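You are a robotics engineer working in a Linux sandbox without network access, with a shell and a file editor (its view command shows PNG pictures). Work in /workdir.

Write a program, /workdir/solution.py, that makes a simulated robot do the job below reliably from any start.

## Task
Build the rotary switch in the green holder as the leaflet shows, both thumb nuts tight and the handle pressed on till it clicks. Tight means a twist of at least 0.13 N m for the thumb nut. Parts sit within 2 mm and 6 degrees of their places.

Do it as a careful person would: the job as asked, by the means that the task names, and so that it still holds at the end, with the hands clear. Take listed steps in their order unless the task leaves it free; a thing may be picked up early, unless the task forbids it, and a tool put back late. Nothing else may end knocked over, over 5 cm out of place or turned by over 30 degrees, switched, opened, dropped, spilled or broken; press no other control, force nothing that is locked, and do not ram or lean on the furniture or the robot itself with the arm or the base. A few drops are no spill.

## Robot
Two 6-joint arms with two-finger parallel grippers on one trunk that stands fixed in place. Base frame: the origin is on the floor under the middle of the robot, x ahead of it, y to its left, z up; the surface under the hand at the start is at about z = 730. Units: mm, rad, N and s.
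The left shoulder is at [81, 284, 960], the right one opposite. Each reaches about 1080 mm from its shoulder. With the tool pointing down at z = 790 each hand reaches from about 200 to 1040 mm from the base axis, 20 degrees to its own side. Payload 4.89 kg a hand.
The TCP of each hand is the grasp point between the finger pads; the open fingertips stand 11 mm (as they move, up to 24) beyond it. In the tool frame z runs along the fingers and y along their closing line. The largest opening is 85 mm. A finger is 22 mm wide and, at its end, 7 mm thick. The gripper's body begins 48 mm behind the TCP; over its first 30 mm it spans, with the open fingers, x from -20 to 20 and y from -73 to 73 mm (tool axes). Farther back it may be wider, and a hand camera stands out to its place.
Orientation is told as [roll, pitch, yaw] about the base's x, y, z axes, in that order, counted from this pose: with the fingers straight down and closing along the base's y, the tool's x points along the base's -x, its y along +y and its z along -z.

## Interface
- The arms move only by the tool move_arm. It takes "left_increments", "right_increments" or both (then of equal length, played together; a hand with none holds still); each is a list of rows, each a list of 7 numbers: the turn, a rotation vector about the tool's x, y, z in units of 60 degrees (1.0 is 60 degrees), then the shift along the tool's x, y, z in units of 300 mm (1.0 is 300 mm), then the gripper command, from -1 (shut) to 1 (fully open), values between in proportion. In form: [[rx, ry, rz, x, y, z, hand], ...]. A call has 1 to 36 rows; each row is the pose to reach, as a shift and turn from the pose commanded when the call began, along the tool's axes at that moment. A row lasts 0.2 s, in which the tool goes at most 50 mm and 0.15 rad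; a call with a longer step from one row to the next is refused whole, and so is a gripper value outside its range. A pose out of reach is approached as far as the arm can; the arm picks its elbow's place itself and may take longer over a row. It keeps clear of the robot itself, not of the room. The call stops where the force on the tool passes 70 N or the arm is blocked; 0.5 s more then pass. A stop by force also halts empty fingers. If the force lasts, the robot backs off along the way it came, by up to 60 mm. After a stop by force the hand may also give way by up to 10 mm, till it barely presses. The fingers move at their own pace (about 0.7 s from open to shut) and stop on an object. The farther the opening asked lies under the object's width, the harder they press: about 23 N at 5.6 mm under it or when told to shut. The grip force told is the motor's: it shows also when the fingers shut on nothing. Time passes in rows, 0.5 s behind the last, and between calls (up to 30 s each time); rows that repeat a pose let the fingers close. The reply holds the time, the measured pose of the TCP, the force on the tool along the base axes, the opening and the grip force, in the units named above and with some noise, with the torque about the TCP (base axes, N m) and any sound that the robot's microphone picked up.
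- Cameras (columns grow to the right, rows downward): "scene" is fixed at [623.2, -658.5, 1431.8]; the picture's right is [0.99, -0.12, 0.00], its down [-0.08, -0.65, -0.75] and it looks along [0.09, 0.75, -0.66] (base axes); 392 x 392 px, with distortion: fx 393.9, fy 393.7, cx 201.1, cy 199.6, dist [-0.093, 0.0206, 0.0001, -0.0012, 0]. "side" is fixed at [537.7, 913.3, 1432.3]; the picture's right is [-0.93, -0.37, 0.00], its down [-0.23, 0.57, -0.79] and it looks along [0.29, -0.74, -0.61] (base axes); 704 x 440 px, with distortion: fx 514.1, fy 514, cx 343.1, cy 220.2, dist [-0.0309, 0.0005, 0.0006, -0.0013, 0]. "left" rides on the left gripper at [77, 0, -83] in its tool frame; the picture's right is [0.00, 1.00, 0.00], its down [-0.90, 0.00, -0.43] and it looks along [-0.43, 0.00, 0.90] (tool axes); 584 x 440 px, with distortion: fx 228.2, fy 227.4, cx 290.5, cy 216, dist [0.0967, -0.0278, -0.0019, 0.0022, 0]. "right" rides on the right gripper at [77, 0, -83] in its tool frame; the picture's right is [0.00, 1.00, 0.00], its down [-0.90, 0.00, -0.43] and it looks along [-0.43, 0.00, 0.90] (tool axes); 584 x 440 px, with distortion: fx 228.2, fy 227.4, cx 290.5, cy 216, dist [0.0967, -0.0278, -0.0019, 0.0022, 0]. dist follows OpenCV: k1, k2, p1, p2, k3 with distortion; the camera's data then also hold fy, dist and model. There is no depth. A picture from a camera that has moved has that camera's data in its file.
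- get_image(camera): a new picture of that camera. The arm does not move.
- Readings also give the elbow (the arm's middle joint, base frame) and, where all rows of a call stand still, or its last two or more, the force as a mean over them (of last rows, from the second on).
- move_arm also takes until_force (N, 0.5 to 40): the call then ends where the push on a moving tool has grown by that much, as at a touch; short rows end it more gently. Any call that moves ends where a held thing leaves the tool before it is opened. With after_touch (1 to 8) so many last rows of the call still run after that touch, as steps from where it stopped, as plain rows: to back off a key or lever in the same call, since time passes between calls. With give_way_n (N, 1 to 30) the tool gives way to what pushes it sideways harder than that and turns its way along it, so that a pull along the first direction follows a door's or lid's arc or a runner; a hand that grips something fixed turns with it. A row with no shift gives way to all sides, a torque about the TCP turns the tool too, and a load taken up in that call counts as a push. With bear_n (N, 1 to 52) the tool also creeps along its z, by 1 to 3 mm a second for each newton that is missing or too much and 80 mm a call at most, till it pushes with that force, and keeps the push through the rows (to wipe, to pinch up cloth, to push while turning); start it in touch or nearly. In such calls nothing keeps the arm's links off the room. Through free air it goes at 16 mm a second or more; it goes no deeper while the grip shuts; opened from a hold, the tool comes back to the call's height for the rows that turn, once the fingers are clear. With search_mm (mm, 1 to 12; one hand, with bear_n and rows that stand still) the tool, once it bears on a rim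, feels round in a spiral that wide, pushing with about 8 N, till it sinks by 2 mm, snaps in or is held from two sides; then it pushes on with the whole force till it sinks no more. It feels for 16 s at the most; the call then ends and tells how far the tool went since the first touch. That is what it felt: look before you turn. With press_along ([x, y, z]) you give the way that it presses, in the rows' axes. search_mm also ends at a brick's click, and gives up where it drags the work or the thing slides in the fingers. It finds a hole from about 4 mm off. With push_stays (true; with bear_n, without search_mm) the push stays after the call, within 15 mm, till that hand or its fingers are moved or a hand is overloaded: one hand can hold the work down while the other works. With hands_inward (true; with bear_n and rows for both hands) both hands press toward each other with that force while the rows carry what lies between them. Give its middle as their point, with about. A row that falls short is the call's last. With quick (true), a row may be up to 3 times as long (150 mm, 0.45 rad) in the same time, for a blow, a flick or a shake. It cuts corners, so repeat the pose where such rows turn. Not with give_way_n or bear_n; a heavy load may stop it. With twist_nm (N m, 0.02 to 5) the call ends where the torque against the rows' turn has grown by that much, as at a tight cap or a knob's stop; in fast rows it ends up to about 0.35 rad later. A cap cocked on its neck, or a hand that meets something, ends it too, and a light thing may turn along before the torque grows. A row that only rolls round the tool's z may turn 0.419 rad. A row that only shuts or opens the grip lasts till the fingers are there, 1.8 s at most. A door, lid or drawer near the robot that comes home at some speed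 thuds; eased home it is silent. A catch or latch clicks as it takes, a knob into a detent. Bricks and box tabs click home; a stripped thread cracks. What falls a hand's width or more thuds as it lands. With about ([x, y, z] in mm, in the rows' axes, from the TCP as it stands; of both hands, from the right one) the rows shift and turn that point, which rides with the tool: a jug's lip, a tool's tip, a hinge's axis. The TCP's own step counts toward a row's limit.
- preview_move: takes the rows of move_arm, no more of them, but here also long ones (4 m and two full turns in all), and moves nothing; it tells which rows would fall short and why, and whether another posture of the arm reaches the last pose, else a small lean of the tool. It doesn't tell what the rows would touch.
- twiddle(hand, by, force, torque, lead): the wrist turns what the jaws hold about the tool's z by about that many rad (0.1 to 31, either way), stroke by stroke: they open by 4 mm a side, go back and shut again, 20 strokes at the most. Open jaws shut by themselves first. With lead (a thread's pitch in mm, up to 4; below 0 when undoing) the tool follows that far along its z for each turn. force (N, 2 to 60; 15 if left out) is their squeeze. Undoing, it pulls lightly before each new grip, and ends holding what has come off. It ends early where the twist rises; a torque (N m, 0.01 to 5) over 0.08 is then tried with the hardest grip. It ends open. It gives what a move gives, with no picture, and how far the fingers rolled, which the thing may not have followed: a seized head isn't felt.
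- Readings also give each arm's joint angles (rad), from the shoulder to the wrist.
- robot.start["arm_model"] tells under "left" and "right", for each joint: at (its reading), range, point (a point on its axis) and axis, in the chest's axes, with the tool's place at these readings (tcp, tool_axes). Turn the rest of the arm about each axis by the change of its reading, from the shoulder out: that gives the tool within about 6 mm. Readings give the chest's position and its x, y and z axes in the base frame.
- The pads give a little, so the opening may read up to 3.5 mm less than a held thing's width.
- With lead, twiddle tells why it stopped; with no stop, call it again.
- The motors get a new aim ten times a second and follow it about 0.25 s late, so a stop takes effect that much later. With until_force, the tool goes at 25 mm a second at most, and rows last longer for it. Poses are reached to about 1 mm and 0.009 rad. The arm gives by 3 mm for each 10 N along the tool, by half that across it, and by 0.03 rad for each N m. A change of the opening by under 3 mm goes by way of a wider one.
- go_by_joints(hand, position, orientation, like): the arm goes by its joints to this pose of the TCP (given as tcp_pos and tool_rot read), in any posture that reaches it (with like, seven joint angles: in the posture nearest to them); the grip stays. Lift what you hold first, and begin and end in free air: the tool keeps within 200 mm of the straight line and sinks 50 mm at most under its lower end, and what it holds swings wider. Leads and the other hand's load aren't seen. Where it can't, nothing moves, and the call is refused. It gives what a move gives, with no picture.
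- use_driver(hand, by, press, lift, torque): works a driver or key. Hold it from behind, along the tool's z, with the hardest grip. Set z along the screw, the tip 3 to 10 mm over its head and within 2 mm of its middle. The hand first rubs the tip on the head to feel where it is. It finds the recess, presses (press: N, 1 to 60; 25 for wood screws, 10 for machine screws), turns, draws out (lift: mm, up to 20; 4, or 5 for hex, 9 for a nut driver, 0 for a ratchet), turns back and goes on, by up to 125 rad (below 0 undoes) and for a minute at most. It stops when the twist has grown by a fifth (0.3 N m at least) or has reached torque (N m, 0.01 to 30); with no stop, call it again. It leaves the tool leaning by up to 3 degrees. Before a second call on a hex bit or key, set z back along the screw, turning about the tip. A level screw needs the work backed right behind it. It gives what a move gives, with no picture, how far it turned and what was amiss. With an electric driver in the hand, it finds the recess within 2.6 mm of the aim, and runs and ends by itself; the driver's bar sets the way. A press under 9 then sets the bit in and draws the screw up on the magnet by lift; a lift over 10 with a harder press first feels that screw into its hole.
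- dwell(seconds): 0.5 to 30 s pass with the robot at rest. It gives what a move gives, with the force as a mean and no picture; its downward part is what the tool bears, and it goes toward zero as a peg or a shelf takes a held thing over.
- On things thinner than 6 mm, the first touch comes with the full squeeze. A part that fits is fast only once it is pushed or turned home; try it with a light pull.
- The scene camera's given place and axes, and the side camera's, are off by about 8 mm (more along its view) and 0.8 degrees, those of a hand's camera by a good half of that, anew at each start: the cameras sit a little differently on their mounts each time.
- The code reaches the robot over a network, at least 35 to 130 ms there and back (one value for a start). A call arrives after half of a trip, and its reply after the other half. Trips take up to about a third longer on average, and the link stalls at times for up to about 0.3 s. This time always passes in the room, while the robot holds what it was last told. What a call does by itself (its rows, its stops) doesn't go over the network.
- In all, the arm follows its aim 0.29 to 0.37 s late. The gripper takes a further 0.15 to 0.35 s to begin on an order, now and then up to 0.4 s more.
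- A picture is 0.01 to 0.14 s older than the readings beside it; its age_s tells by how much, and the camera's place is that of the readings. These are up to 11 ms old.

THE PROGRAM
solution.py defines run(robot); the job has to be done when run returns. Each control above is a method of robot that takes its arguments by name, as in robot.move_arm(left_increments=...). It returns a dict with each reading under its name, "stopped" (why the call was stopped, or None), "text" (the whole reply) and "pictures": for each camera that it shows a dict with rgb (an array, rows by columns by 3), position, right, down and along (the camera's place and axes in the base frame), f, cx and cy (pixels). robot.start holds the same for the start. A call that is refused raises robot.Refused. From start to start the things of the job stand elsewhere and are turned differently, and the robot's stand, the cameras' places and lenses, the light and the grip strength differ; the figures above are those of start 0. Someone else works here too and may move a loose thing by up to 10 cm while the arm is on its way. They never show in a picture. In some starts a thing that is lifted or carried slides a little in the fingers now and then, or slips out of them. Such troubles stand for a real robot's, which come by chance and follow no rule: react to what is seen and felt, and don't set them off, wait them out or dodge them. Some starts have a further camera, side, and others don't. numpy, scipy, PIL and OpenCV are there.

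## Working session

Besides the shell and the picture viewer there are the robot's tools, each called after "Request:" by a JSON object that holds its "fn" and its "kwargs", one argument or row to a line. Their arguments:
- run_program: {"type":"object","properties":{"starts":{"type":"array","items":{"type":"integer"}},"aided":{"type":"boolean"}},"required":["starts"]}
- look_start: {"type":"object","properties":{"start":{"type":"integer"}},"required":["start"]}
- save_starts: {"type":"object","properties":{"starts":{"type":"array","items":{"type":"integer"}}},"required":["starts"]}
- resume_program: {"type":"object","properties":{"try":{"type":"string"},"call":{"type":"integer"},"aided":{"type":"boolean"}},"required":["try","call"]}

Start 0 reads:
time: 0.0
left_tcp_pos: [703.4, 385.2, 1005.1]
left_tool_rot: [0.0, 0.0, 0.0]
left_wrist_force: [0.5, -0.4, -0.4]
left_torque: [-0.01, -0.04, 0.01]
left_finger_gap: 85.2
left_finger_force: 0.0
left_joint angles: [-0.155, 0.37, 0.0, 1.484, 1.854, 1.571, -0.155]
left_elbow: [211.7, 438.6, 1354.7]
right_tcp_pos: [534.9, -167.2, 1068.0]
right_tool_rot: [0.0, 0.0, 0.0]
right_wrist_force: [0.3, 0.2, 0.5]
right_torque: [-0.01, 0.0, -0.05]
right_finger_gap: 85.3
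right_finger_force: 0.1
right_joint angles: [0.237, 0.086, 0.0, 1.676, 1.761, 1.571, 0.237]
right_elbow: [96.1, -404.8, 1381.5]
chest position: [0.0, -0.1, 959.9]
chest axes: [[1.0, -0.0002, 0.0], [0.0002, 1.0, 0.0], [0.0, 0.0, 1.0]]
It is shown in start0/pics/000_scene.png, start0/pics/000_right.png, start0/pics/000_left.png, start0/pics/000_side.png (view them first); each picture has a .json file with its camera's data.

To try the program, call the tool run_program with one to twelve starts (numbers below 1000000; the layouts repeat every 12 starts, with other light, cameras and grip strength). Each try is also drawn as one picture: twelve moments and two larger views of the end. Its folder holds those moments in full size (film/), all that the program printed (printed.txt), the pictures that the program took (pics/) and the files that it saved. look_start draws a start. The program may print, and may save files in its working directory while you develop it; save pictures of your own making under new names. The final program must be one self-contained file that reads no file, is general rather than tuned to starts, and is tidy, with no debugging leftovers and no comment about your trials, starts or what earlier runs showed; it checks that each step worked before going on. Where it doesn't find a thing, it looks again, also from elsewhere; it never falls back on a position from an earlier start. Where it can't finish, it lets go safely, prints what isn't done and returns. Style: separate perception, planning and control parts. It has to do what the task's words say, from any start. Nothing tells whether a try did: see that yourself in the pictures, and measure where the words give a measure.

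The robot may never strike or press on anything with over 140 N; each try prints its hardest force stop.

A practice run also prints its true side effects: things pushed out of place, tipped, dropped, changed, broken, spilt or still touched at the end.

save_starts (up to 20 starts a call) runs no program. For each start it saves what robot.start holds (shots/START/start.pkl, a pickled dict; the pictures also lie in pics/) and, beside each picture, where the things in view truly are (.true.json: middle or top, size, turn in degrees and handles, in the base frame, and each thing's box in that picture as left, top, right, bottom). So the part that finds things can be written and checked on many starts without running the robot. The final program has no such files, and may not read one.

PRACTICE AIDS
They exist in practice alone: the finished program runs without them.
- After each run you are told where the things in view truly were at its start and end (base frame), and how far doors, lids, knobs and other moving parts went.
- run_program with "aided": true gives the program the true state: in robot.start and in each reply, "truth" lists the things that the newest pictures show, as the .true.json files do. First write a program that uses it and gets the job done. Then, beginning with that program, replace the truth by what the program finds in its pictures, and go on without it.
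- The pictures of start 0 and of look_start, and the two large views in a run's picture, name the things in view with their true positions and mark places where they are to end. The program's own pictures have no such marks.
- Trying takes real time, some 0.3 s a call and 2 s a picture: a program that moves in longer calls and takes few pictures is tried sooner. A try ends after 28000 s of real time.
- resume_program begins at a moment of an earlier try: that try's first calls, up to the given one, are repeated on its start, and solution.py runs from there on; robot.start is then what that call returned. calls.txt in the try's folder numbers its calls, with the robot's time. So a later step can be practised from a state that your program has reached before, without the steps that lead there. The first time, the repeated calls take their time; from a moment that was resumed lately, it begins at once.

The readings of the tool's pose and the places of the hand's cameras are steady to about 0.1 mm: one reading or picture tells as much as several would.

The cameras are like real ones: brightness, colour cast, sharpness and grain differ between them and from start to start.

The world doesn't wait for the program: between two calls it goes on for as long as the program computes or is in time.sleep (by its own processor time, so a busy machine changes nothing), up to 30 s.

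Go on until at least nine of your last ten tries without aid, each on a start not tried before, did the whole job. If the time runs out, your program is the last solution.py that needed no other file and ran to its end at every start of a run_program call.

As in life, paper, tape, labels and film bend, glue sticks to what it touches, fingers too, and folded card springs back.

```bash
cd /workdir; ls -laR . | head -50; for f in start0/pics/*.json; do echo $f; cat $f; echo; done; nproc; free -g; python3 -c "import cv2, scipy, numpy, sys; print(cv2.__version__, scipy.__version__, numpy.__version__, sys.version)"
```

```text
.:
total 16
drwxr-xr-x  4 agent agent 4096 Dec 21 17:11 .
drwxr-xr-x 22 root  root  4096 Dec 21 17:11 ..
drwxr-xr-x  2 agent agent 4096 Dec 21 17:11 pics
drwxr-xr-x  3 agent agent 4096 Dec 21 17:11 start0

./pics:
total 8
drwxr-xr-x 2 agent agent 4096 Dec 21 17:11 .
drwxr-xr-x 4 agent agent 4096 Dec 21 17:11 ..

./start0:
total 12
drwxr-xr-x 3 agent agent 4096 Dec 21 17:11 .
drwxr-xr-x 4 agent agent 4096 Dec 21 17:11 ..
drwxr-xr-x 2 agent agent 4096 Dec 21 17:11 pics

./start0/pics:
total 1292
drwxr-xr-x 2 agent agent   4096 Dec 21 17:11 .
drwxr-xr-x 3 agent agent   4096 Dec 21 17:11 ..
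-rw-r--r-- 1 agent agent    268 Jan  1  1970 000_left.json
-rw-r--r-- 1 agent agent 308978 Jan  1  1970 000_left.png
-rw-r--r-- 1 agent agent    273 Jan  1  1970 000_right.json
-rw-r--r-- 1 agent agent 313383 Jan  1  1970 000_right.png
-rw-r--r-- 1 agent agent    275 Jan  1  1970 000_scene.json
-rw-r--r-- 1 agent agent 235860 Jan  1  1970 000_scene.png
-rw-r--r-- 1 agent agent    274 Jan  1  1970 000_side.json
-rw-r--r-- 1 agent agent 432405 Jan  1  1970 000_side.png
start0/pics/000_left.json
{"position": [626.4, 385.5, 1087.9], "right": [0.001, 1.0, 0.0004], "down": [0.9028, -0.0011, 0.43], "along": [0.43, -0.0001, -0.9028], "f": 228.2, "cx": 290.5, "cy": 216.0, "fy": 227.4, "dist": [0.0967, -0.0278, -0.0019, 0.0022, 0], "model": "radial", "age_s": 0.024}
start0/pics/000_right.json
{"position": [458.5, -166.4, 1150.4], "right": [0.0013, 1.0, 0.0014], "down": [0.9026, -0.0018, 0.4304], "along": [0.4304, 0.0007, -0.9026], "f": 228.2, "cx": 290.5, "cy": 216.0, "fy": 227.4, "dist": [0.0967, -0.0278, -0.0019, 0.0022, 0], "model": "radial", "age_s": 0.041}
start0/pics/000_scene.json
{"position": [623.2, -658.5, 1431.8], "right": [0.9925, -0.1222, 0.0], "down": [-0.0802, -0.6515, -0.7544], "along": [0.0922, 0.7488, -0.6564], "f": 393.9, "cx": 201.1, "cy": 199.6, "fy": 393.7, "dist": [-0.093, 0.0206, 0.0001, -0.0012, 0], "model": "radial", "age_s": 0.037}
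start0/pics/000_side.json
{"position": [537.7, 913.3, 1432.3], "right": [-0.9291, -0.3698, 0.0], "down": [-0.2257, 0.567, -0.7922], "along": [0.2929, -0.736, -0.6103], "f": 514.1, "cx": 343.1, "cy": 220.2, "fy": 514.0, "dist": [-0.0309, 0.0005, 0.0006, -0.0013, 0], "model": "radial", "age_s": 0.043}
2
               total        used        free      shared  buff/cache   available
Mem:               3           0           3           0           0           3
Swap:              0           0           0
4.12.0 1.16.1 2.3.5 3.13.15 (main, Aug  5 2026, 12:25:43) [GCC 15.3.0]
```

View /workdir/start0/pics/000_scene.png

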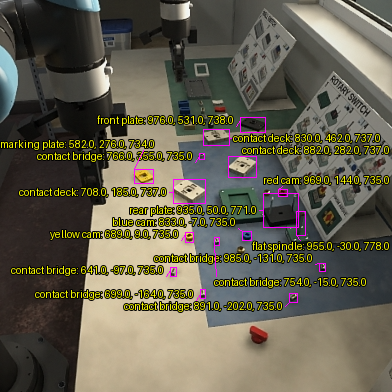

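View /workdir/start0/pics/000_right.png

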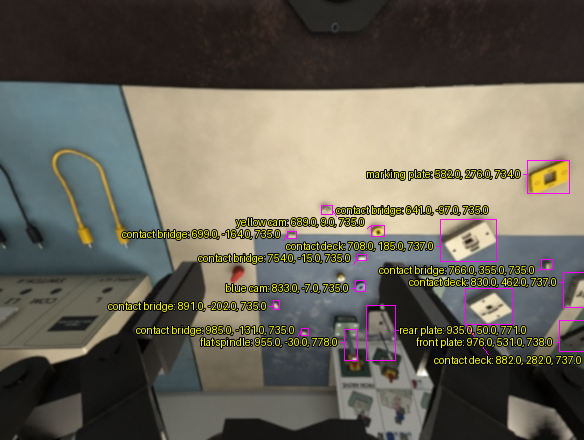

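View /workdir/start0/pics/000_left.png

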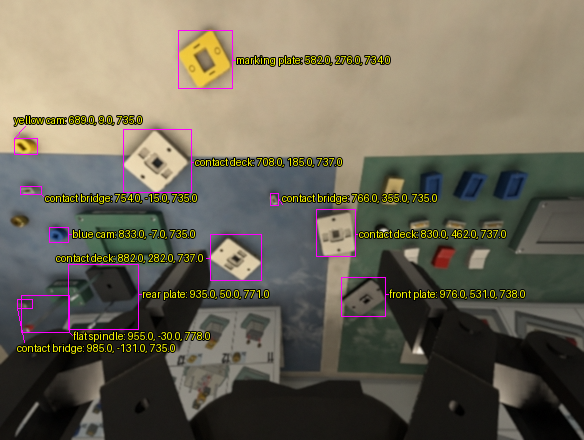

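View /workdir/start0/pics/000_side.png

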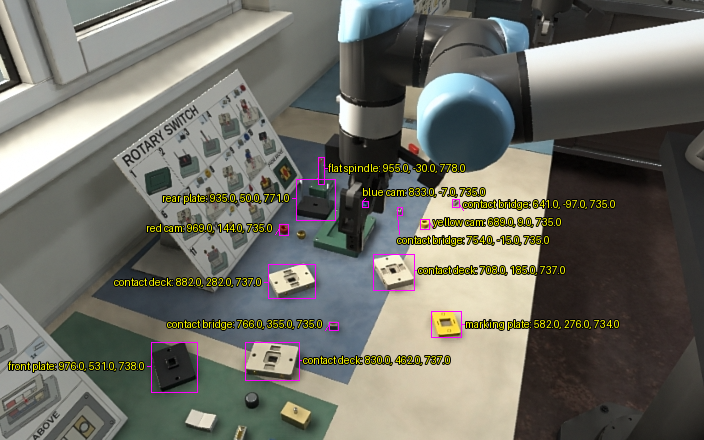

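Request:
{"fn": "save_starts", "kwargs": {
  "starts": [0,1,2,3,4,5,6,7,8,9,10,11]
}}

```text
shots/0: start.pkl, pics/000_scene.true.json, pics/000_right.true.json, pics/000_left.true.json, pics/000_side.true.json
shots/1: start.pkl, pics/000_scene.true.json, pics/000_right.true.json, pics/000_left.true.json, pics/000_side.true.json
shots/2: start.pkl, pics/000_scene.true.json, pics/000_right.true.json, pics/000_left.true.json, pics/000_side.true.json
shots/3: start.pkl, pics/000_scene.true.json, pics/000_right.true.json, pics/000_left.true.json, pics/000_side.true.json
shots/4: start.pkl, pics/000_scene.true.json, pics/000_right.true.json, pics/000_left.true.json, pics/000_side.true.json
shots/5: start.pkl, pics/000_scene.true.json, pics/000_right.true.json, pics/000_left.true.json, pics/000_side.true.json
shots/6: start.pkl, pics/000_scene.true.json, pics/000_right.true.json, pics/000_left.true.json, pics/000_side.true.json
shots/7: start.pkl, pics/000_scene.true.json, pics/000_right.true.json, pics/000_left.true.json, pics/000_side.true.json
shots/8: start.pkl, pics/000_scene.true.json, pics/000_right.true.json, pics/000_left.true.json, pics/000_side.true.json
shots/9: start.pkl, pics/000_scene.true.json, pics/000_right.true.json, pics/000_left.true.json, pics/000_side.true.json
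shots/10: start.pkl, pics/000_scene.true.json, pics/000_right.true.json, pics/000_left.true.json, pics/000_side.true.json
shots/11: start.pkl, pics/000_scene.true.json, pics/000_right.true.json, pics/000_left.true.json, pics/000_side.true.json
```

Request:
{"fn": "look_start", "kwargs": {
  "start": 1
}}

```text
time: 0.0
left_tcp_pos: [702.5, 386.2, 1038.6]
left_tool_rot: [0.0, 0.0, 0.0]
left_wrist_force: [-0.1, -0.5, -0.2]
left_torque: [0.04, 0.0, -0.05]
left_finger_gap: 85.0
left_finger_force: 0.1
left_joint angles: [-0.157, 0.349, 0.0, 1.426, 1.773, 1.571, -0.157]
left_elbow: [202.8, 435.9, 1359.5]
right_tcp_pos: [595.0, -251.8, 1005.4]
right_tool_rot: [0.0, 0.0, 0.0]
right_wrist_force: [0.6, -1.1, 0.0]
right_torque: [0.0, 0.01, 0.03]
right_finger_gap: 85.3
right_finger_force: 0.1
right_joint angles: [0.065, 0.178, 0.0, 1.733, 1.911, 1.571, 0.065]
right_elbow: [136.7, -406.0, 1375.2]
chest position: [-0.1, -0.1, 960.1]
chest axes: [[1.0, -0.0002, 0.0], [0.0002, 1.0, 0.0], [0.0, 0.0, 1.0]]
pictures: runs/002_start1/pics/000_scene.png, runs/002_start1/pics/000_right.png, runs/002_start1/pics/000_left.png, runs/002_start1/pics/000_side.png
```

```bash
cd /workdir; ls shots/0/pics shots/1/pics; python3 -c "
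import pickle,json
s=pickle.load(open('shots/0/start.pkl','rb'))
for k,v in s.items():
    if k=='pictures':
        for c,p in v.items(): print(c,{a:(b.shape if hasattr(b,'shape') else b) for a,b in p.items()})
    else: print(k,':',v)
"; for c in scene side left right; do echo $c; cat shots/0/pics/000_$c.true.json; echo; done
```

```text
shots/0/pics:
000_left.json
000_left.png
000_left.true.json
000_right.json
000_right.png
000_right.true.json
000_scene.json
000_scene.png
000_scene.true.json
000_side.json
000_side.png
000_side.true.json

shots/1/pics:
000_left.json
000_left.png
000_left.true.json
000_right.json
000_right.png
000_right.true.json
000_scene.json
000_scene.png
000_scene.true.json
000_side.json
000_side.png
000_side.true.json
stopped : None
text : time: 0.0
left_tcp_pos: [703.4, 385.2, 1005.1]
left_tool_rot: [0.0, 0.0, 0.0]
left_wrist_force: [0.5, -0.4, -0.4]
left_torque: [-0.01, -0.04, 0.01]
left_finger_gap: 85.2
left_finger_force: 0.0
left_joint angles: [-0.155, 0.37, 0.0, 1.484, 1.854, 1.571, -0.155]
left_elbow: [211.7, 438.6, 1354.7]
right_tcp_pos: [534.9, -167.2, 1068.0]
right_tool_rot: [0.0, 0.0, 0.0]
right_wrist_force: [0.3, 0.2, 0.5]
right_torque: [-0.01, 0.0, -0.05]
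right_finger_gap: 85.3
right_finger_force: 0.1
right_joint angles: [0.237, 0.086, 0.0, 1.676, 1.761, 1.571, 0.237]
right_elbow: [96.1, -404.8, 1381.5]
chest position: [0.0, -0.1, 959.9]
chest axes: [[1.0, -0.0002, 0.0], [0.0002, 1.0, 0.0], [0.0, 0.0, 1.0]]
time : 0.0
left_tcp_pos : [703.4, 385.2, 1005.1]
left_tool_rot : [0.0, 0.0, 0.0]
left_wrist_force : [0.5, -0.4, -0.4]
left_torque : [-0.01, -0.04, 0.01]
left_finger_gap : 85.2
left_finger_force : 0.0
left_joint angles : [-0.155, 0.37, 0.0, 1.484, 1.854, 1.571, -0.155]
left_elbow : [211.7, 438.6, 1354.7]
right_tcp_pos : [534.9, -167.2, 1068.0]
right_tool_rot : [0.0, 0.0, 0.0]
right_wrist_force : [0.3, 0.2, 0.5]
right_torque : [-0.01, 0.0, -0.05]
right_finger_gap : 85.3
right_finger_force : 0.1
right_joint angles : [0.237, 0.086, 0.0, 1.676, 1.761, 1.571, 0.237]
right_elbow : [96.1, -404.8, 1381.5]
chest position : [0.0, -0.1, 959.9]
chest axes : [[1.0, -0.0002, 0.0], [0.0002, 1.0, 0.0], [0.0, 0.0, 1.0]]
scene {'position': (3,), 'right': (3,), 'down': (3,), 'along': (3,), 'f': 393.9, 'cx': 201.1, 'cy': 199.6, 'fy': 393.7, 'dist': (5,), 'model': 'radial', 'age_s': 0.037, 'rgb': (392, 392, 3)}
right {'position': (3,), 'right': (3,), 'down': (3,), 'along': (3,), 'f': 228.2, 'cx': 290.5, 'cy': 216.0, 'fy': 227.4, 'dist': (5,), 'model': 'radial', 'age_s': 0.041, 'rgb': (440, 584, 3)}
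left {'position': (3,), 'right': (3,), 'down': (3,), 'along': (3,), 'f': 228.2, 'cx': 290.5, 'cy': 216.0, 'fy': 227.4, 'dist': (5,), 'model': 'radial', 'age_s': 0.024, 'rgb': (440, 584, 3)}
side {'position': (3,), 'right': (3,), 'down': (3,), 'along': (3,), 'f': 514.1, 'cx': 343.1, 'cy': 220.2, 'fy': 514.0, 'dist': (5,), 'model': 'radial', 'age_s': 0.043, 'rgb': (440, 704, 3)}
arm_model : {'left': {'at': [-0.15586, 0.36984, 0.0, 1.48318, 1.85302, 1.57045, -0.15621], 'range': [[-2.96706, 2.96706], [-1.65806, 1.95477], [0.0, 0.0], [0.03491, 2.86234], [-1.15192, 4.76475], [-2.96706, 2.96706], [-3.05433, 3.05433]], 'point': [[60.0, 420.0, 0.0], [81.4, 283.7, 0.0], [81.4, 283.7, 0.0], [212.8, 436.9, 396.3], [584.8, 495.4, 287.1], [604.5, 369.9, 287.1], [703.3, 385.4, 187.2]], 'axis': [[0.0, 0.0, -1.0], [-0.1553, 0.9879, 0.0], [0.0, 0.0, 0.0], [-0.1553, 0.9879, 0.0], [0.1553, -0.9879, 0.0], [0.9879, 0.1553, 0.0001], [-0.0001, 0.0003, 1.0]], 'slides': [False, False, False, False, False, False, False], 'tcp': [703.3, 385.4, 45.1], 'tool_axes': [[-1.0, 0.0002, -0.0001], [0.0002, 1.0, -0.0003], [0.0001, -0.0003, -1.0]]}, 'right': {'at': [0.23719, 0.08465, 0.0, 1.67517, 1.76034, 1.57027, 0.23771], 'range': [[-2.96706, 2.96706], [-1.65806, 1.95477], [0.0, 0.0], [0.03491, 2.86234], [-1.15192, 4.76475], [-2.96706, 2.96706], [-3.05433, 3.05433]], 'point': [[60.0, -420.0, 0.0], [27.6, -285.9, 0.0], [27.6, -285.9, 0.0], [93.3, -404.8, 423.5], [467.5, -314.3, 349.8], [437.7, -190.8, 349.8], [534.9, -167.2, 249.9]], 'axis': [[0.0, 0.0, 1.0], [-0.235, 0.972, 0.0], [0.0, 0.0, 0.0], [-0.235, 0.972, 0.0], [0.235, -0.972, 0.0], [-0.972, -0.235, -0.0006], [0.0004, 0.0006, -1.0]], 'slides': [False, False, False, False, False, False, False], 'tcp': [535.0, -167.2, 107.8], 'tool_axes': [[-1.0, 0.0004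, -0.0004], [0.0004, 1.0, 0.0006], [0.0004, 0.0006, -1.0]]}}
scene
{"time_s": 0.0, "things": [{"name": "rear plate", "centre": [935.0, 50.0, 771.0], "size": [76.0, 56.0, 81.0], "yaw": 5.0, "tilt": 0, "foot_top_z": [730.0, 811.0], "box": [263, 193, 298, 227]}, {"name": "flat spindle", "centre": [955.0, -30.0, 778.0], "size": [10.0, 7.0, 88.0], "yaw": -90.0, "tilt": 0, "foot_top_z": [734.0, 822.0], "box": [296, 211, 305, 235]}, {"name": "contact deck", "centre": [708.0, 185.0, 737.0], "size": [76.0, 56.0, 15.0], "yaw": 130.0, "tilt": 0, "foot_top_z": [730.0, 745.0], "box": [173, 179, 205, 203]}, {"name": "red cam", "centre": [969.0, 144.0, 735.0], "size": [24.0, 17.0, 11.0], "yaw": 146.0, "tilt": 0, "foot_top_z": [730.0, 741.0], "box": [278, 189, 287, 196]}, {"name": "contact bridge", "centre": [766.0, 355.0, 735.0], "size": [16.0, 9.0, 11.0], "yaw": 19.0, "tilt": 0, "foot_top_z": [730.0, 741.0], "box": [199, 153, 204, 159]}, {"name": "contact bridge", "centre": [891.0, -202.0, 735.0], "size": [16.0, 9.0, 11.0], "yaw": -154.0, "tilt": 0, "foot_top_z": [730.0, 741.0], "box": [289, 293, 297, 302]}, {"name": "contact deck", "centre": [830.0, 462.0, 737.0], "size": [76.0, 56.0, 15.0], "yaw": 13.0, "tilt": 0, "foot_top_z": [730.0, 745.0], "box": [203, 129, 229, 145]}, {"name": "yellow cam", "centre": [689.0, 9.0, 735.0], "size": [19.0, 22.0, 11.0], "yaw": -154.0, "tilt": 0, "foot_top_z": [730.0, 741.0], "box": [185, 232, 193, 242]}, {"name": "contact bridge", "centre": [699.0, -164.0, 735.0], "size": [16.0, 9.0, 11.0], "yaw": -95.0, "tilt": 0, "foot_top_z": [730.0, 741.0], "box": [200, 289, 205, 298]}, {"name": "contact bridge", "centre": [985.0, -131.0, 735.0], "size": [16.0, 9.0, 11.0], "yaw": 76.0, "tilt": 0, "foot_top_z": [730.0, 741.0], "box": [319, 263, 325, 271]}, {"name":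 "contact deck", "centre": [882.0, 282.0, 737.0], "size": [76.0, 56.0, 15.0], "yaw": -133.0, "tilt": 0, "foot_top_z": [730.0, 745.0], "box": [228, 156, 256, 177]}, {"name": "blue cam", "centre": [833.0, -7.0, 735.0], "size": [22.0, 20.0, 11.0], "yaw": -33.0, "tilt": 0, "foot_top_z": [730.0, 741.0], "box": [242, 231, 251, 240]}, {"name": "contact bridge", "centre": [754.0, -15.0, 735.0], "size": [16.0, 9.0, 11.0], "yaw": 95.0, "tilt": 0, "foot_top_z": [730.0, 741.0], "box": [214, 237, 219, 245]}, {"name": "contact bridge", "centre": [641.0, -97.0, 735.0], "size": [16.0, 9.0, 11.0], "yaw": 67.0, "tilt": 0, "foot_top_z": [730.0, 741.0], "box": [170, 267, 176, 276]}, {"name": "front plate", "centre": [976.0, 531.0, 738.0], "size": [76.0, 56.0, 17.0], "yaw": -42.0, "tilt": 0, "foot_top_z": [730.0, 747.0], "box": [240, 117, 265, 132]}, {"name": "marking plate", "centre": [582.0, 276.0, 734.0], "size": [40.0, 52.0, 8.0], "yaw": -152.0, "tilt": 0, "foot_top_z": [730.0, 738.0], "box": [134, 169, 153, 183]}]}
side
{"time_s": 0.0, "things": [{"name": "rear plate", "centre": [935.0, 50.0, 771.0], "size": [76.0, 56.0, 81.0], "yaw": 5.0, "tilt": 0, "foot_top_z": [730.0, 811.0], "box": [296, 179, 335, 220]}, {"name": "flat spindle", "centre": [955.0, -30.0, 778.0], "size": [10.0, 7.0, 88.0], "yaw": -90.0, "tilt": 0, "foot_top_z": [734.0, 822.0], "box": [318, 157, 324, 184]}, {"name": "contact deck", "centre": [708.0, 185.0, 737.0], "size": [76.0, 56.0, 15.0], "yaw": 130.0, "tilt": 0, "foot_top_z": [730.0, 745.0], "box": [373, 254, 414, 290]}, {"name": "red cam", "centre": [969.0, 144.0, 735.0], "size": [24.0, 17.0, 11.0], "yaw": 146.0, "tilt": 0, "foot_top_z": [730.0, 741.0], "box": [279, 224, 288, 235]}, {"name": "contact bridge", "centre": [766.0, 355.0, 735.0], "size": [16.0, 9.0, 11.0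], "yaw": 19.0, "tilt": 0, "foot_top_z": [730.0, 741.0], "box": [329, 322, 338, 330]}, {"name": "contact bridge", "centre": [891.0, -202.0, 735.0], "size": [16.0, 9.0, 11.0], "yaw": -154.0, "tilt": 0, "foot_top_z": [730.0, 741.0]}, {"name": "contact deck", "centre": [830.0, 462.0, 737.0], "size": [76.0, 56.0, 15.0], "yaw": 13.0, "tilt": 0, "foot_top_z": [730.0, 745.0], "box": [245, 342, 299, 380]}, {"name": "yellow cam", "centre": [689.0, 9.0, 735.0], "size": [19.0, 22.0, 11.0], "yaw": -154.0, "tilt": 0, "foot_top_z": [730.0, 741.0], "box": [420, 219, 429, 229]}, {"name": "contact bridge", "centre": [699.0, -164.0, 735.0], "size": [16.0, 9.0, 11.0], "yaw": -95.0, "tilt": 0, "foot_top_z": [730.0, 741.0]}, {"name": "contact bridge", "centre": [985.0, -131.0, 735.0], "size": [16.0, 9.0, 11.0], "yaw": 76.0, "tilt": 0, "foot_top_z": [730.0, 741.0]}, {"name": "contact deck", "centre": [882.0, 282.0, 737.0], "size": [76.0, 56.0, 15.0], "yaw": -133.0, "tilt": 0, "foot_top_z": [730.0, 745.0], "box": [268, 264, 315, 298]}, {"name": "blue cam", "centre": [833.0, -7.0, 735.0], "size": [22.0, 20.0, 11.0], "yaw": -33.0, "tilt": 0, "foot_top_z": [730.0, 741.0], "box": [362, 201, 368, 207]}, {"name": "contact bridge", "centre": [754.0, -15.0, 735.0], "size": [16.0, 9.0, 11.0], "yaw": 95.0, "tilt": 0, "foot_top_z": [730.0, 741.0], "box": [397, 207, 402, 215]}, {"name": "contact bridge", "centre": [641.0, -97.0, 735.0], "size": [16.0, 9.0, 11.0], "yaw": 67.0, "tilt": 0, "foot_top_z": [730.0, 741.0], "box": [452, 199, 459, 207]}, {"name": "front plate", "centre": [976.0, 531.0, 738.0], "size": [76.0, 56.0, 17.0], "yaw": -42.0, "tilt": 0, "foot_top_z": [730.0, 747.0], "box": [151, 342, 197, 392]}, {"name": "marking plate", "centre": [582.0, 276.0, 734.0], "size": [40.0, 52.0, 8.0], "yaw": -152.0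, "tilt": 0, "foot_top_z": [730.0, 738.0], "box": [431, 311, 461, 337]}]}
left
{"time_s": 0.0, "things": [{"name": "rear plate", "centre": [935.0, 50.0, 771.0], "size": [76.0, 56.0, 81.0], "yaw": 5.0, "tilt": 0, "foot_top_z": [730.0, 811.0], "box": [68, 264, 138, 329]}, {"name": "flat spindle", "centre": [955.0, -30.0, 778.0], "size": [10.0, 7.0, 88.0], "yaw": -90.0, "tilt": 0, "foot_top_z": [734.0, 822.0], "box": [21, 295, 69, 332]}, {"name": "contact deck", "centre": [708.0, 185.0, 737.0], "size": [76.0, 56.0, 15.0], "yaw": 130.0, "tilt": 0, "foot_top_z": [730.0, 745.0], "box": [123, 129, 191, 192]}, {"name": "red cam", "centre": [969.0, 144.0, 735.0], "size": [24.0, 17.0, 11.0], "yaw": 146.0, "tilt": 0, "foot_top_z": [730.0, 741.0]}, {"name": "contact bridge", "centre": [766.0, 355.0, 735.0], "size": [16.0, 9.0, 11.0], "yaw": 19.0, "tilt": 0, "foot_top_z": [730.0, 741.0], "box": [270, 193, 278, 205]}, {"name": "contact bridge", "centre": [891.0, -202.0, 735.0], "size": [16.0, 9.0, 11.0], "yaw": -154.0, "tilt": 0, "foot_top_z": [730.0, 741.0]}, {"name": "contact deck", "centre": [830.0, 462.0, 737.0], "size": [76.0, 56.0, 15.0], "yaw": 13.0, "tilt": 0, "foot_top_z": [730.0, 745.0], "box": [316, 209, 355, 256]}, {"name": "yellow cam", "centre": [689.0, 9.0, 735.0], "size": [19.0, 22.0, 11.0], "yaw": -154.0, "tilt": 0, "foot_top_z": [730.0, 741.0], "box": [14, 138, 37, 154]}, {"name": "contact bridge", "centre": [699.0, -164.0, 735.0], "size": [16.0, 9.0, 11.0], "yaw": -95.0, "tilt": 0, "foot_top_z": [730.0, 741.0]}, {"name": "contact bridge", "centre": [985.0, -131.0, 735.0], "size": [16.0, 9.0, 11.0], "yaw": 76.0, "tilt": 0, "foot_top_z": [730.0, 741.0], "box": [17, 299, 32, 308]}, {"name": "contact deck", "centre": [882.0, 282.0, 737.0], "size": [76.0, 56.0, 15.0], "yaw":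 -133.0, "tilt": 0, "foot_top_z": [730.0, 745.0], "box": [210, 234, 261, 280]}, {"name": "blue cam", "centre": [833.0, -7.0, 735.0], "size": [22.0, 20.0, 11.0], "yaw": -33.0, "tilt": 0, "foot_top_z": [730.0, 741.0], "box": [49, 227, 68, 242]}, {"name": "contact bridge", "centre": [754.0, -15.0, 735.0], "size": [16.0, 9.0, 11.0], "yaw": 95.0, "tilt": 0, "foot_top_z": [730.0, 741.0], "box": [20, 186, 41, 194]}, {"name": "contact bridge", "centre": [641.0, -97.0, 735.0], "size": [16.0, 9.0, 11.0], "yaw": 67.0, "tilt": 0, "foot_top_z": [730.0, 741.0]}, {"name": "front plate", "centre": [976.0, 531.0, 738.0], "size": [76.0, 56.0, 17.0], "yaw": -42.0, "tilt": 0, "foot_top_z": [730.0, 747.0], "box": [341, 277, 385, 316]}, {"name": "marking plate", "centre": [582.0, 276.0, 734.0], "size": [40.0, 52.0, 8.0], "yaw": -152.0, "tilt": 0, "foot_top_z": [730.0, 738.0], "box": [178, 30, 232, 88]}]}
right
{"time_s": 0.0, "things": [{"name": "rear plate", "centre": [935.0, 50.0, 771.0], "size": [76.0, 56.0, 81.0], "yaw": 5.0, "tilt": 0, "foot_top_z": [730.0, 811.0], "box": [366, 305, 395, 360]}, {"name": "flat spindle", "centre": [955.0, -30.0, 778.0], "size": [10.0, 7.0, 88.0], "yaw": -90.0, "tilt": 0, "foot_top_z": [734.0, 822.0], "box": [344, 329, 357, 360]}, {"name": "contact deck", "centre": [708.0, 185.0, 737.0], "size": [76.0, 56.0, 15.0], "yaw": 130.0, "tilt": 0, "foot_top_z": [730.0, 745.0], "box": [440, 219, 496, 261]}, {"name": "red cam", "centre": [969.0, 144.0, 735.0], "size": [24.0, 17.0, 11.0], "yaw": 146.0, "tilt": 0, "foot_top_z": [730.0, 741.0]}, {"name": "contact bridge", "centre": [766.0, 355.0, 735.0], "size": [16.0, 9.0, 11.0], "yaw": 19.0, "tilt": 0, "foot_top_z": [730.0, 741.0], "box": [541, 259, 552, 269]}, {"name": "contact bridge", "centre": [891.0, -202.0, 735.0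], "size": [16.0, 9.0, 11.0], "yaw": -154.0, "tilt": 0, "foot_top_z": [730.0, 741.0], "box": [273, 300, 279, 309]}, {"name": "contact deck", "centre": [830.0, 462.0, 737.0], "size": [76.0, 56.0, 15.0], "yaw": 13.0, "tilt": 0, "foot_top_z": [730.0, 745.0], "box": [563, 272, 597, 307]}, {"name": "yellow cam", "centre": [689.0, 9.0, 735.0], "size": [19.0, 22.0, 11.0], "yaw": -154.0, "tilt": 0, "foot_top_z": [730.0, 741.0], "box": [371, 225, 384, 236]}, {"name": "contact bridge", "centre": [699.0, -164.0, 735.0], "size": [16.0, 9.0, 11.0], "yaw": -95.0, "tilt": 0, "foot_top_z": [730.0, 741.0], "box": [287, 231, 296, 238]}, {"name": "contact bridge", "centre": [985.0, -131.0, 735.0], "size": [16.0, 9.0, 11.0], "yaw": 76.0, "tilt": 0, "foot_top_z": [730.0, 741.0], "box": [301, 328, 308, 335]}, {"name": "contact deck", "centre": [882.0, 282.0, 737.0], "size": [76.0, 56.0, 15.0], "yaw": -133.0, "tilt": 0, "foot_top_z": [730.0, 745.0], "box": [465, 288, 512, 324]}, {"name": "blue cam", "centre": [833.0, -7.0, 735.0], "size": [22.0, 20.0, 11.0], "yaw": -33.0, "tilt": 0, "foot_top_z": [730.0, 741.0], "box": [355, 280, 365, 291]}, {"name": "contact bridge", "centre": [754.0, -15.0, 735.0], "size": [16.0, 9.0, 11.0], "yaw": 95.0, "tilt": 0, "foot_top_z": [730.0, 741.0], "box": [357, 254, 366, 260]}, {"name": "contact bridge", "centre": [641.0, -97.0, 735.0], "size": [16.0, 9.0, 11.0], "yaw": 67.0, "tilt": 0, "foot_top_z": [730.0, 741.0], "box": [321, 205, 332, 214]}, {"name": "front plate", "centre": [976.0, 531.0, 738.0], "size": [76.0, 56.0, 17.0], "yaw": -42.0, "tilt": 0, "foot_top_z": [730.0, 747.0], "box": [559, 320, 597, 351]}, {"name": "marking plate", "centre": [582.0, 276.0, 734.0], "size": [40.0, 52.0, 8.0], "yaw": -152.0, "tilt": 0, "foot_top_z": [730.0, 738.0], "box": [527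, 160, 569, 193]}]}
```

View /workdir/runs/002_start1/pics/000_side.png

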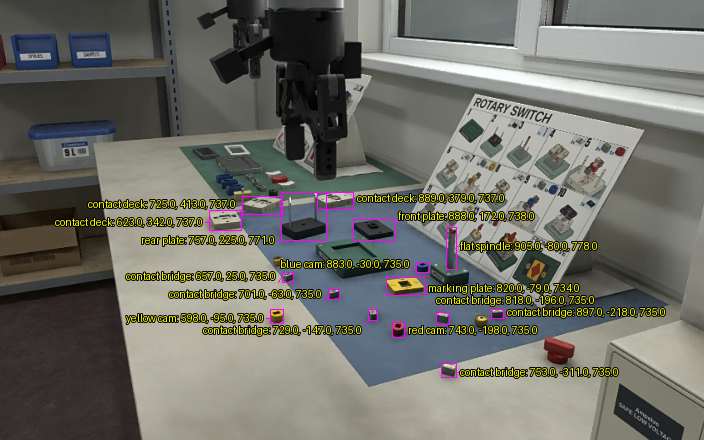

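```bash
cd /workdir; mkdir -p tmp; python3 -c "
import pickle,json,cv2,numpy as np
ims=[]
for i in range(12):
    s=pickle.load(open(f'shots/{i}/start.pkl','rb'))
    print(i,[(c,p['rgb'].shape[:2],round(p['f']),np.round(p['position']).tolist()) for c,p in s['pictures'].items()], s['left_tcp_pos'],s['right_tcp_pos'], s['chest position'])
    im=s['pictures']['scene']['rgb'][:,:,::-1]
    ims.append(cv2.resize(im,(480,480*im.shape[0]//im.shape[1])))
H=max(i.shape[0] for i in ims)
ims=[np.pad(i,((0,H-i.shape[0]),(0,0),(0,0))) for i in ims]
cv2.imwrite('tmp/scenes.png',np.vstack([np.hstack(ims[r*4:r*4+4]) for r in range(3)]))
"

```

```text
0 [('scene', (392, 392), 394, [623.0, -658.0, 1432.0]), ('right', (440, 584), 228, [458.0, -166.0, 1150.0]), ('left', (440, 584), 228, [626.0, 386.0, 1088.0]), ('side', (440, 704), 514, [538.0, 913.0, 1432.0])] [703.4, 385.2, 1005.1] [534.9, -167.2, 1068.0] [0.0, -0.1, 959.9]
1 [('scene', (392, 392), 401, [1149.0, 660.0, 1465.0]), ('right', (440, 584), 228, [518.0, -252.0, 1088.0]), ('left', (440, 584), 228, [626.0, 386.0, 1121.0]), ('side', (440, 704), 586, [389.0, -817.0, 1140.0])] [702.5, 386.2, 1038.6] [595.0, -251.8, 1005.4] [-0.1, -0.1, 960.1]
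2 [('scene', (392, 392), 481, [19.0, 1051.0, 1670.0]), ('right', (440, 584), 228, [508.0, -307.0, 1081.0]), ('left', (440, 584), 228, [475.0, 98.0, 1120.0]), ('side', (440, 704), 586, [-63.0, -589.0, 1403.0])] [551.6, 97.6, 1037.6] [584.2, -307.6, 998.3] [0.0, -0.0, 960.0]
3 [('scene', (392, 392), 481, [-21.0, 981.0, 1698.0]), ('right', (440, 584), 228, [455.0, -174.0, 1075.0]), ('left', (440, 584), 228, [539.0, 242.0, 1176.0]), ('side', (440, 704), 466, [1016.0, 876.0, 1490.0])] [615.7, 242.3, 1092.7] [532.9, -174.3, 992.1] [0.0, 0.1, 960.1]
4 [('scene', (392, 392), 359, [866.0, -634.0, 1616.0]), ('right', (440, 584), 228, [529.0, -308.0, 1093.0]), ('left', (440, 584), 228, [586.0, 287.0, 1074.0]), ('side', (440, 704), 586, [333.0, 850.0, 1115.0])] [662.9, 287.4, 991.0] [607.1, -307.8, 1010.5] [0.2, 0.1, 959.9]
5 [('scene', (392, 392), 385, [760.0, -775.0, 1414.0]), ('right', (440, 584), 228, [512.0, -444.0, 1088.0]), ('left', (440, 584), 228, [478.0, 82.0, 1096.0]), ('side', (440, 704), 578, [319.0, -452.0, 1655.0])] [554.5, 82.7, 1012.9] [589.5, -443.2, 1004.9] [0.2, -0.1, 960.0]
6 [('scene', (392, 392), 431, [388.0, 819.0, 1363.0]), ('right', (440, 584), 228, [531.0, -230.0, 1070.0]), ('left', (440, 584), 228, [461.0, 160.0, 1137.0]), ('side', (440, 704), 586, [302.0, -579.0, 1362.0])] [537.0, 160.2, 1054.3] [606.1, -228.4, 990.1] [-0.0, 0.0, 960.0]
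7 [('scene', (392, 392), 385, [570.0, -546.0, 1644.0]), ('right', (440, 584), 228, [479.0, -376.0, 1139.0]), ('left', (440, 584), 228, [490.0, 192.0, 1172.0]), ('side', (440, 704), 521, [726.0, 557.0, 1643.0])] [567.0, 190.9, 1089.5] [555.3, -377.3, 1056.7] [-0.1, -0.1, 959.9]
8 [('scene', (392, 392), 436, [575.0, -692.0, 1470.0]), ('right', (440, 584), 228, [482.0, -202.0, 1088.0]), ('left', (440, 584), 228, [546.0, 198.0, 1159.0]), ('side', (440, 704), 488, [602.0, 700.0, 1483.0])] [623.2, 198.2, 1076.6] [560.7, -202.2, 1006.1] [0.0, -0.3, 959.9]
9 [('scene', (392, 392), 481, [-86.0, 851.0, 1541.0]), ('right', (440, 584), 228, [617.0, -292.0, 1095.0]), ('left', (440, 584), 228, [562.0, 352.0, 1146.0]), ('side', (440, 704), 577, [261.0, -363.0, 1565.0])] [638.3, 352.3, 1063.3] [692.7, -291.7, 1012.2] [-0.1, 0.1, 959.9]
10 [('scene', (392, 392), 381, [598.0, -731.0, 1483.0]), ('right', (440, 584), 228, [456.0, -438.0, 1137.0]), ('left', (440, 584), 228, [478.0, 75.0, 1130.0]), ('side', (440, 704), 433, [574.0, 643.0, 1484.0])] [555.2, 75.5, 1047.0] [533.4, -438.1, 1053.9] [-0.1, -0.1, 960.1]
11 [('scene', (392, 392), 376, [865.0, -557.0, 1683.0]), ('right', (440, 584), 228, [604.0, -400.0, 1150.0]), ('left', (440, 584), 228, [512.0, 106.0, 1166.0]), ('side', (440, 704), 506, [452.0, -79.0, 1826.0])] [589.2, 106.0, 1083.2] [680.3, -400.3, 1067.4] [0.1, -0.0, 959.9]
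```

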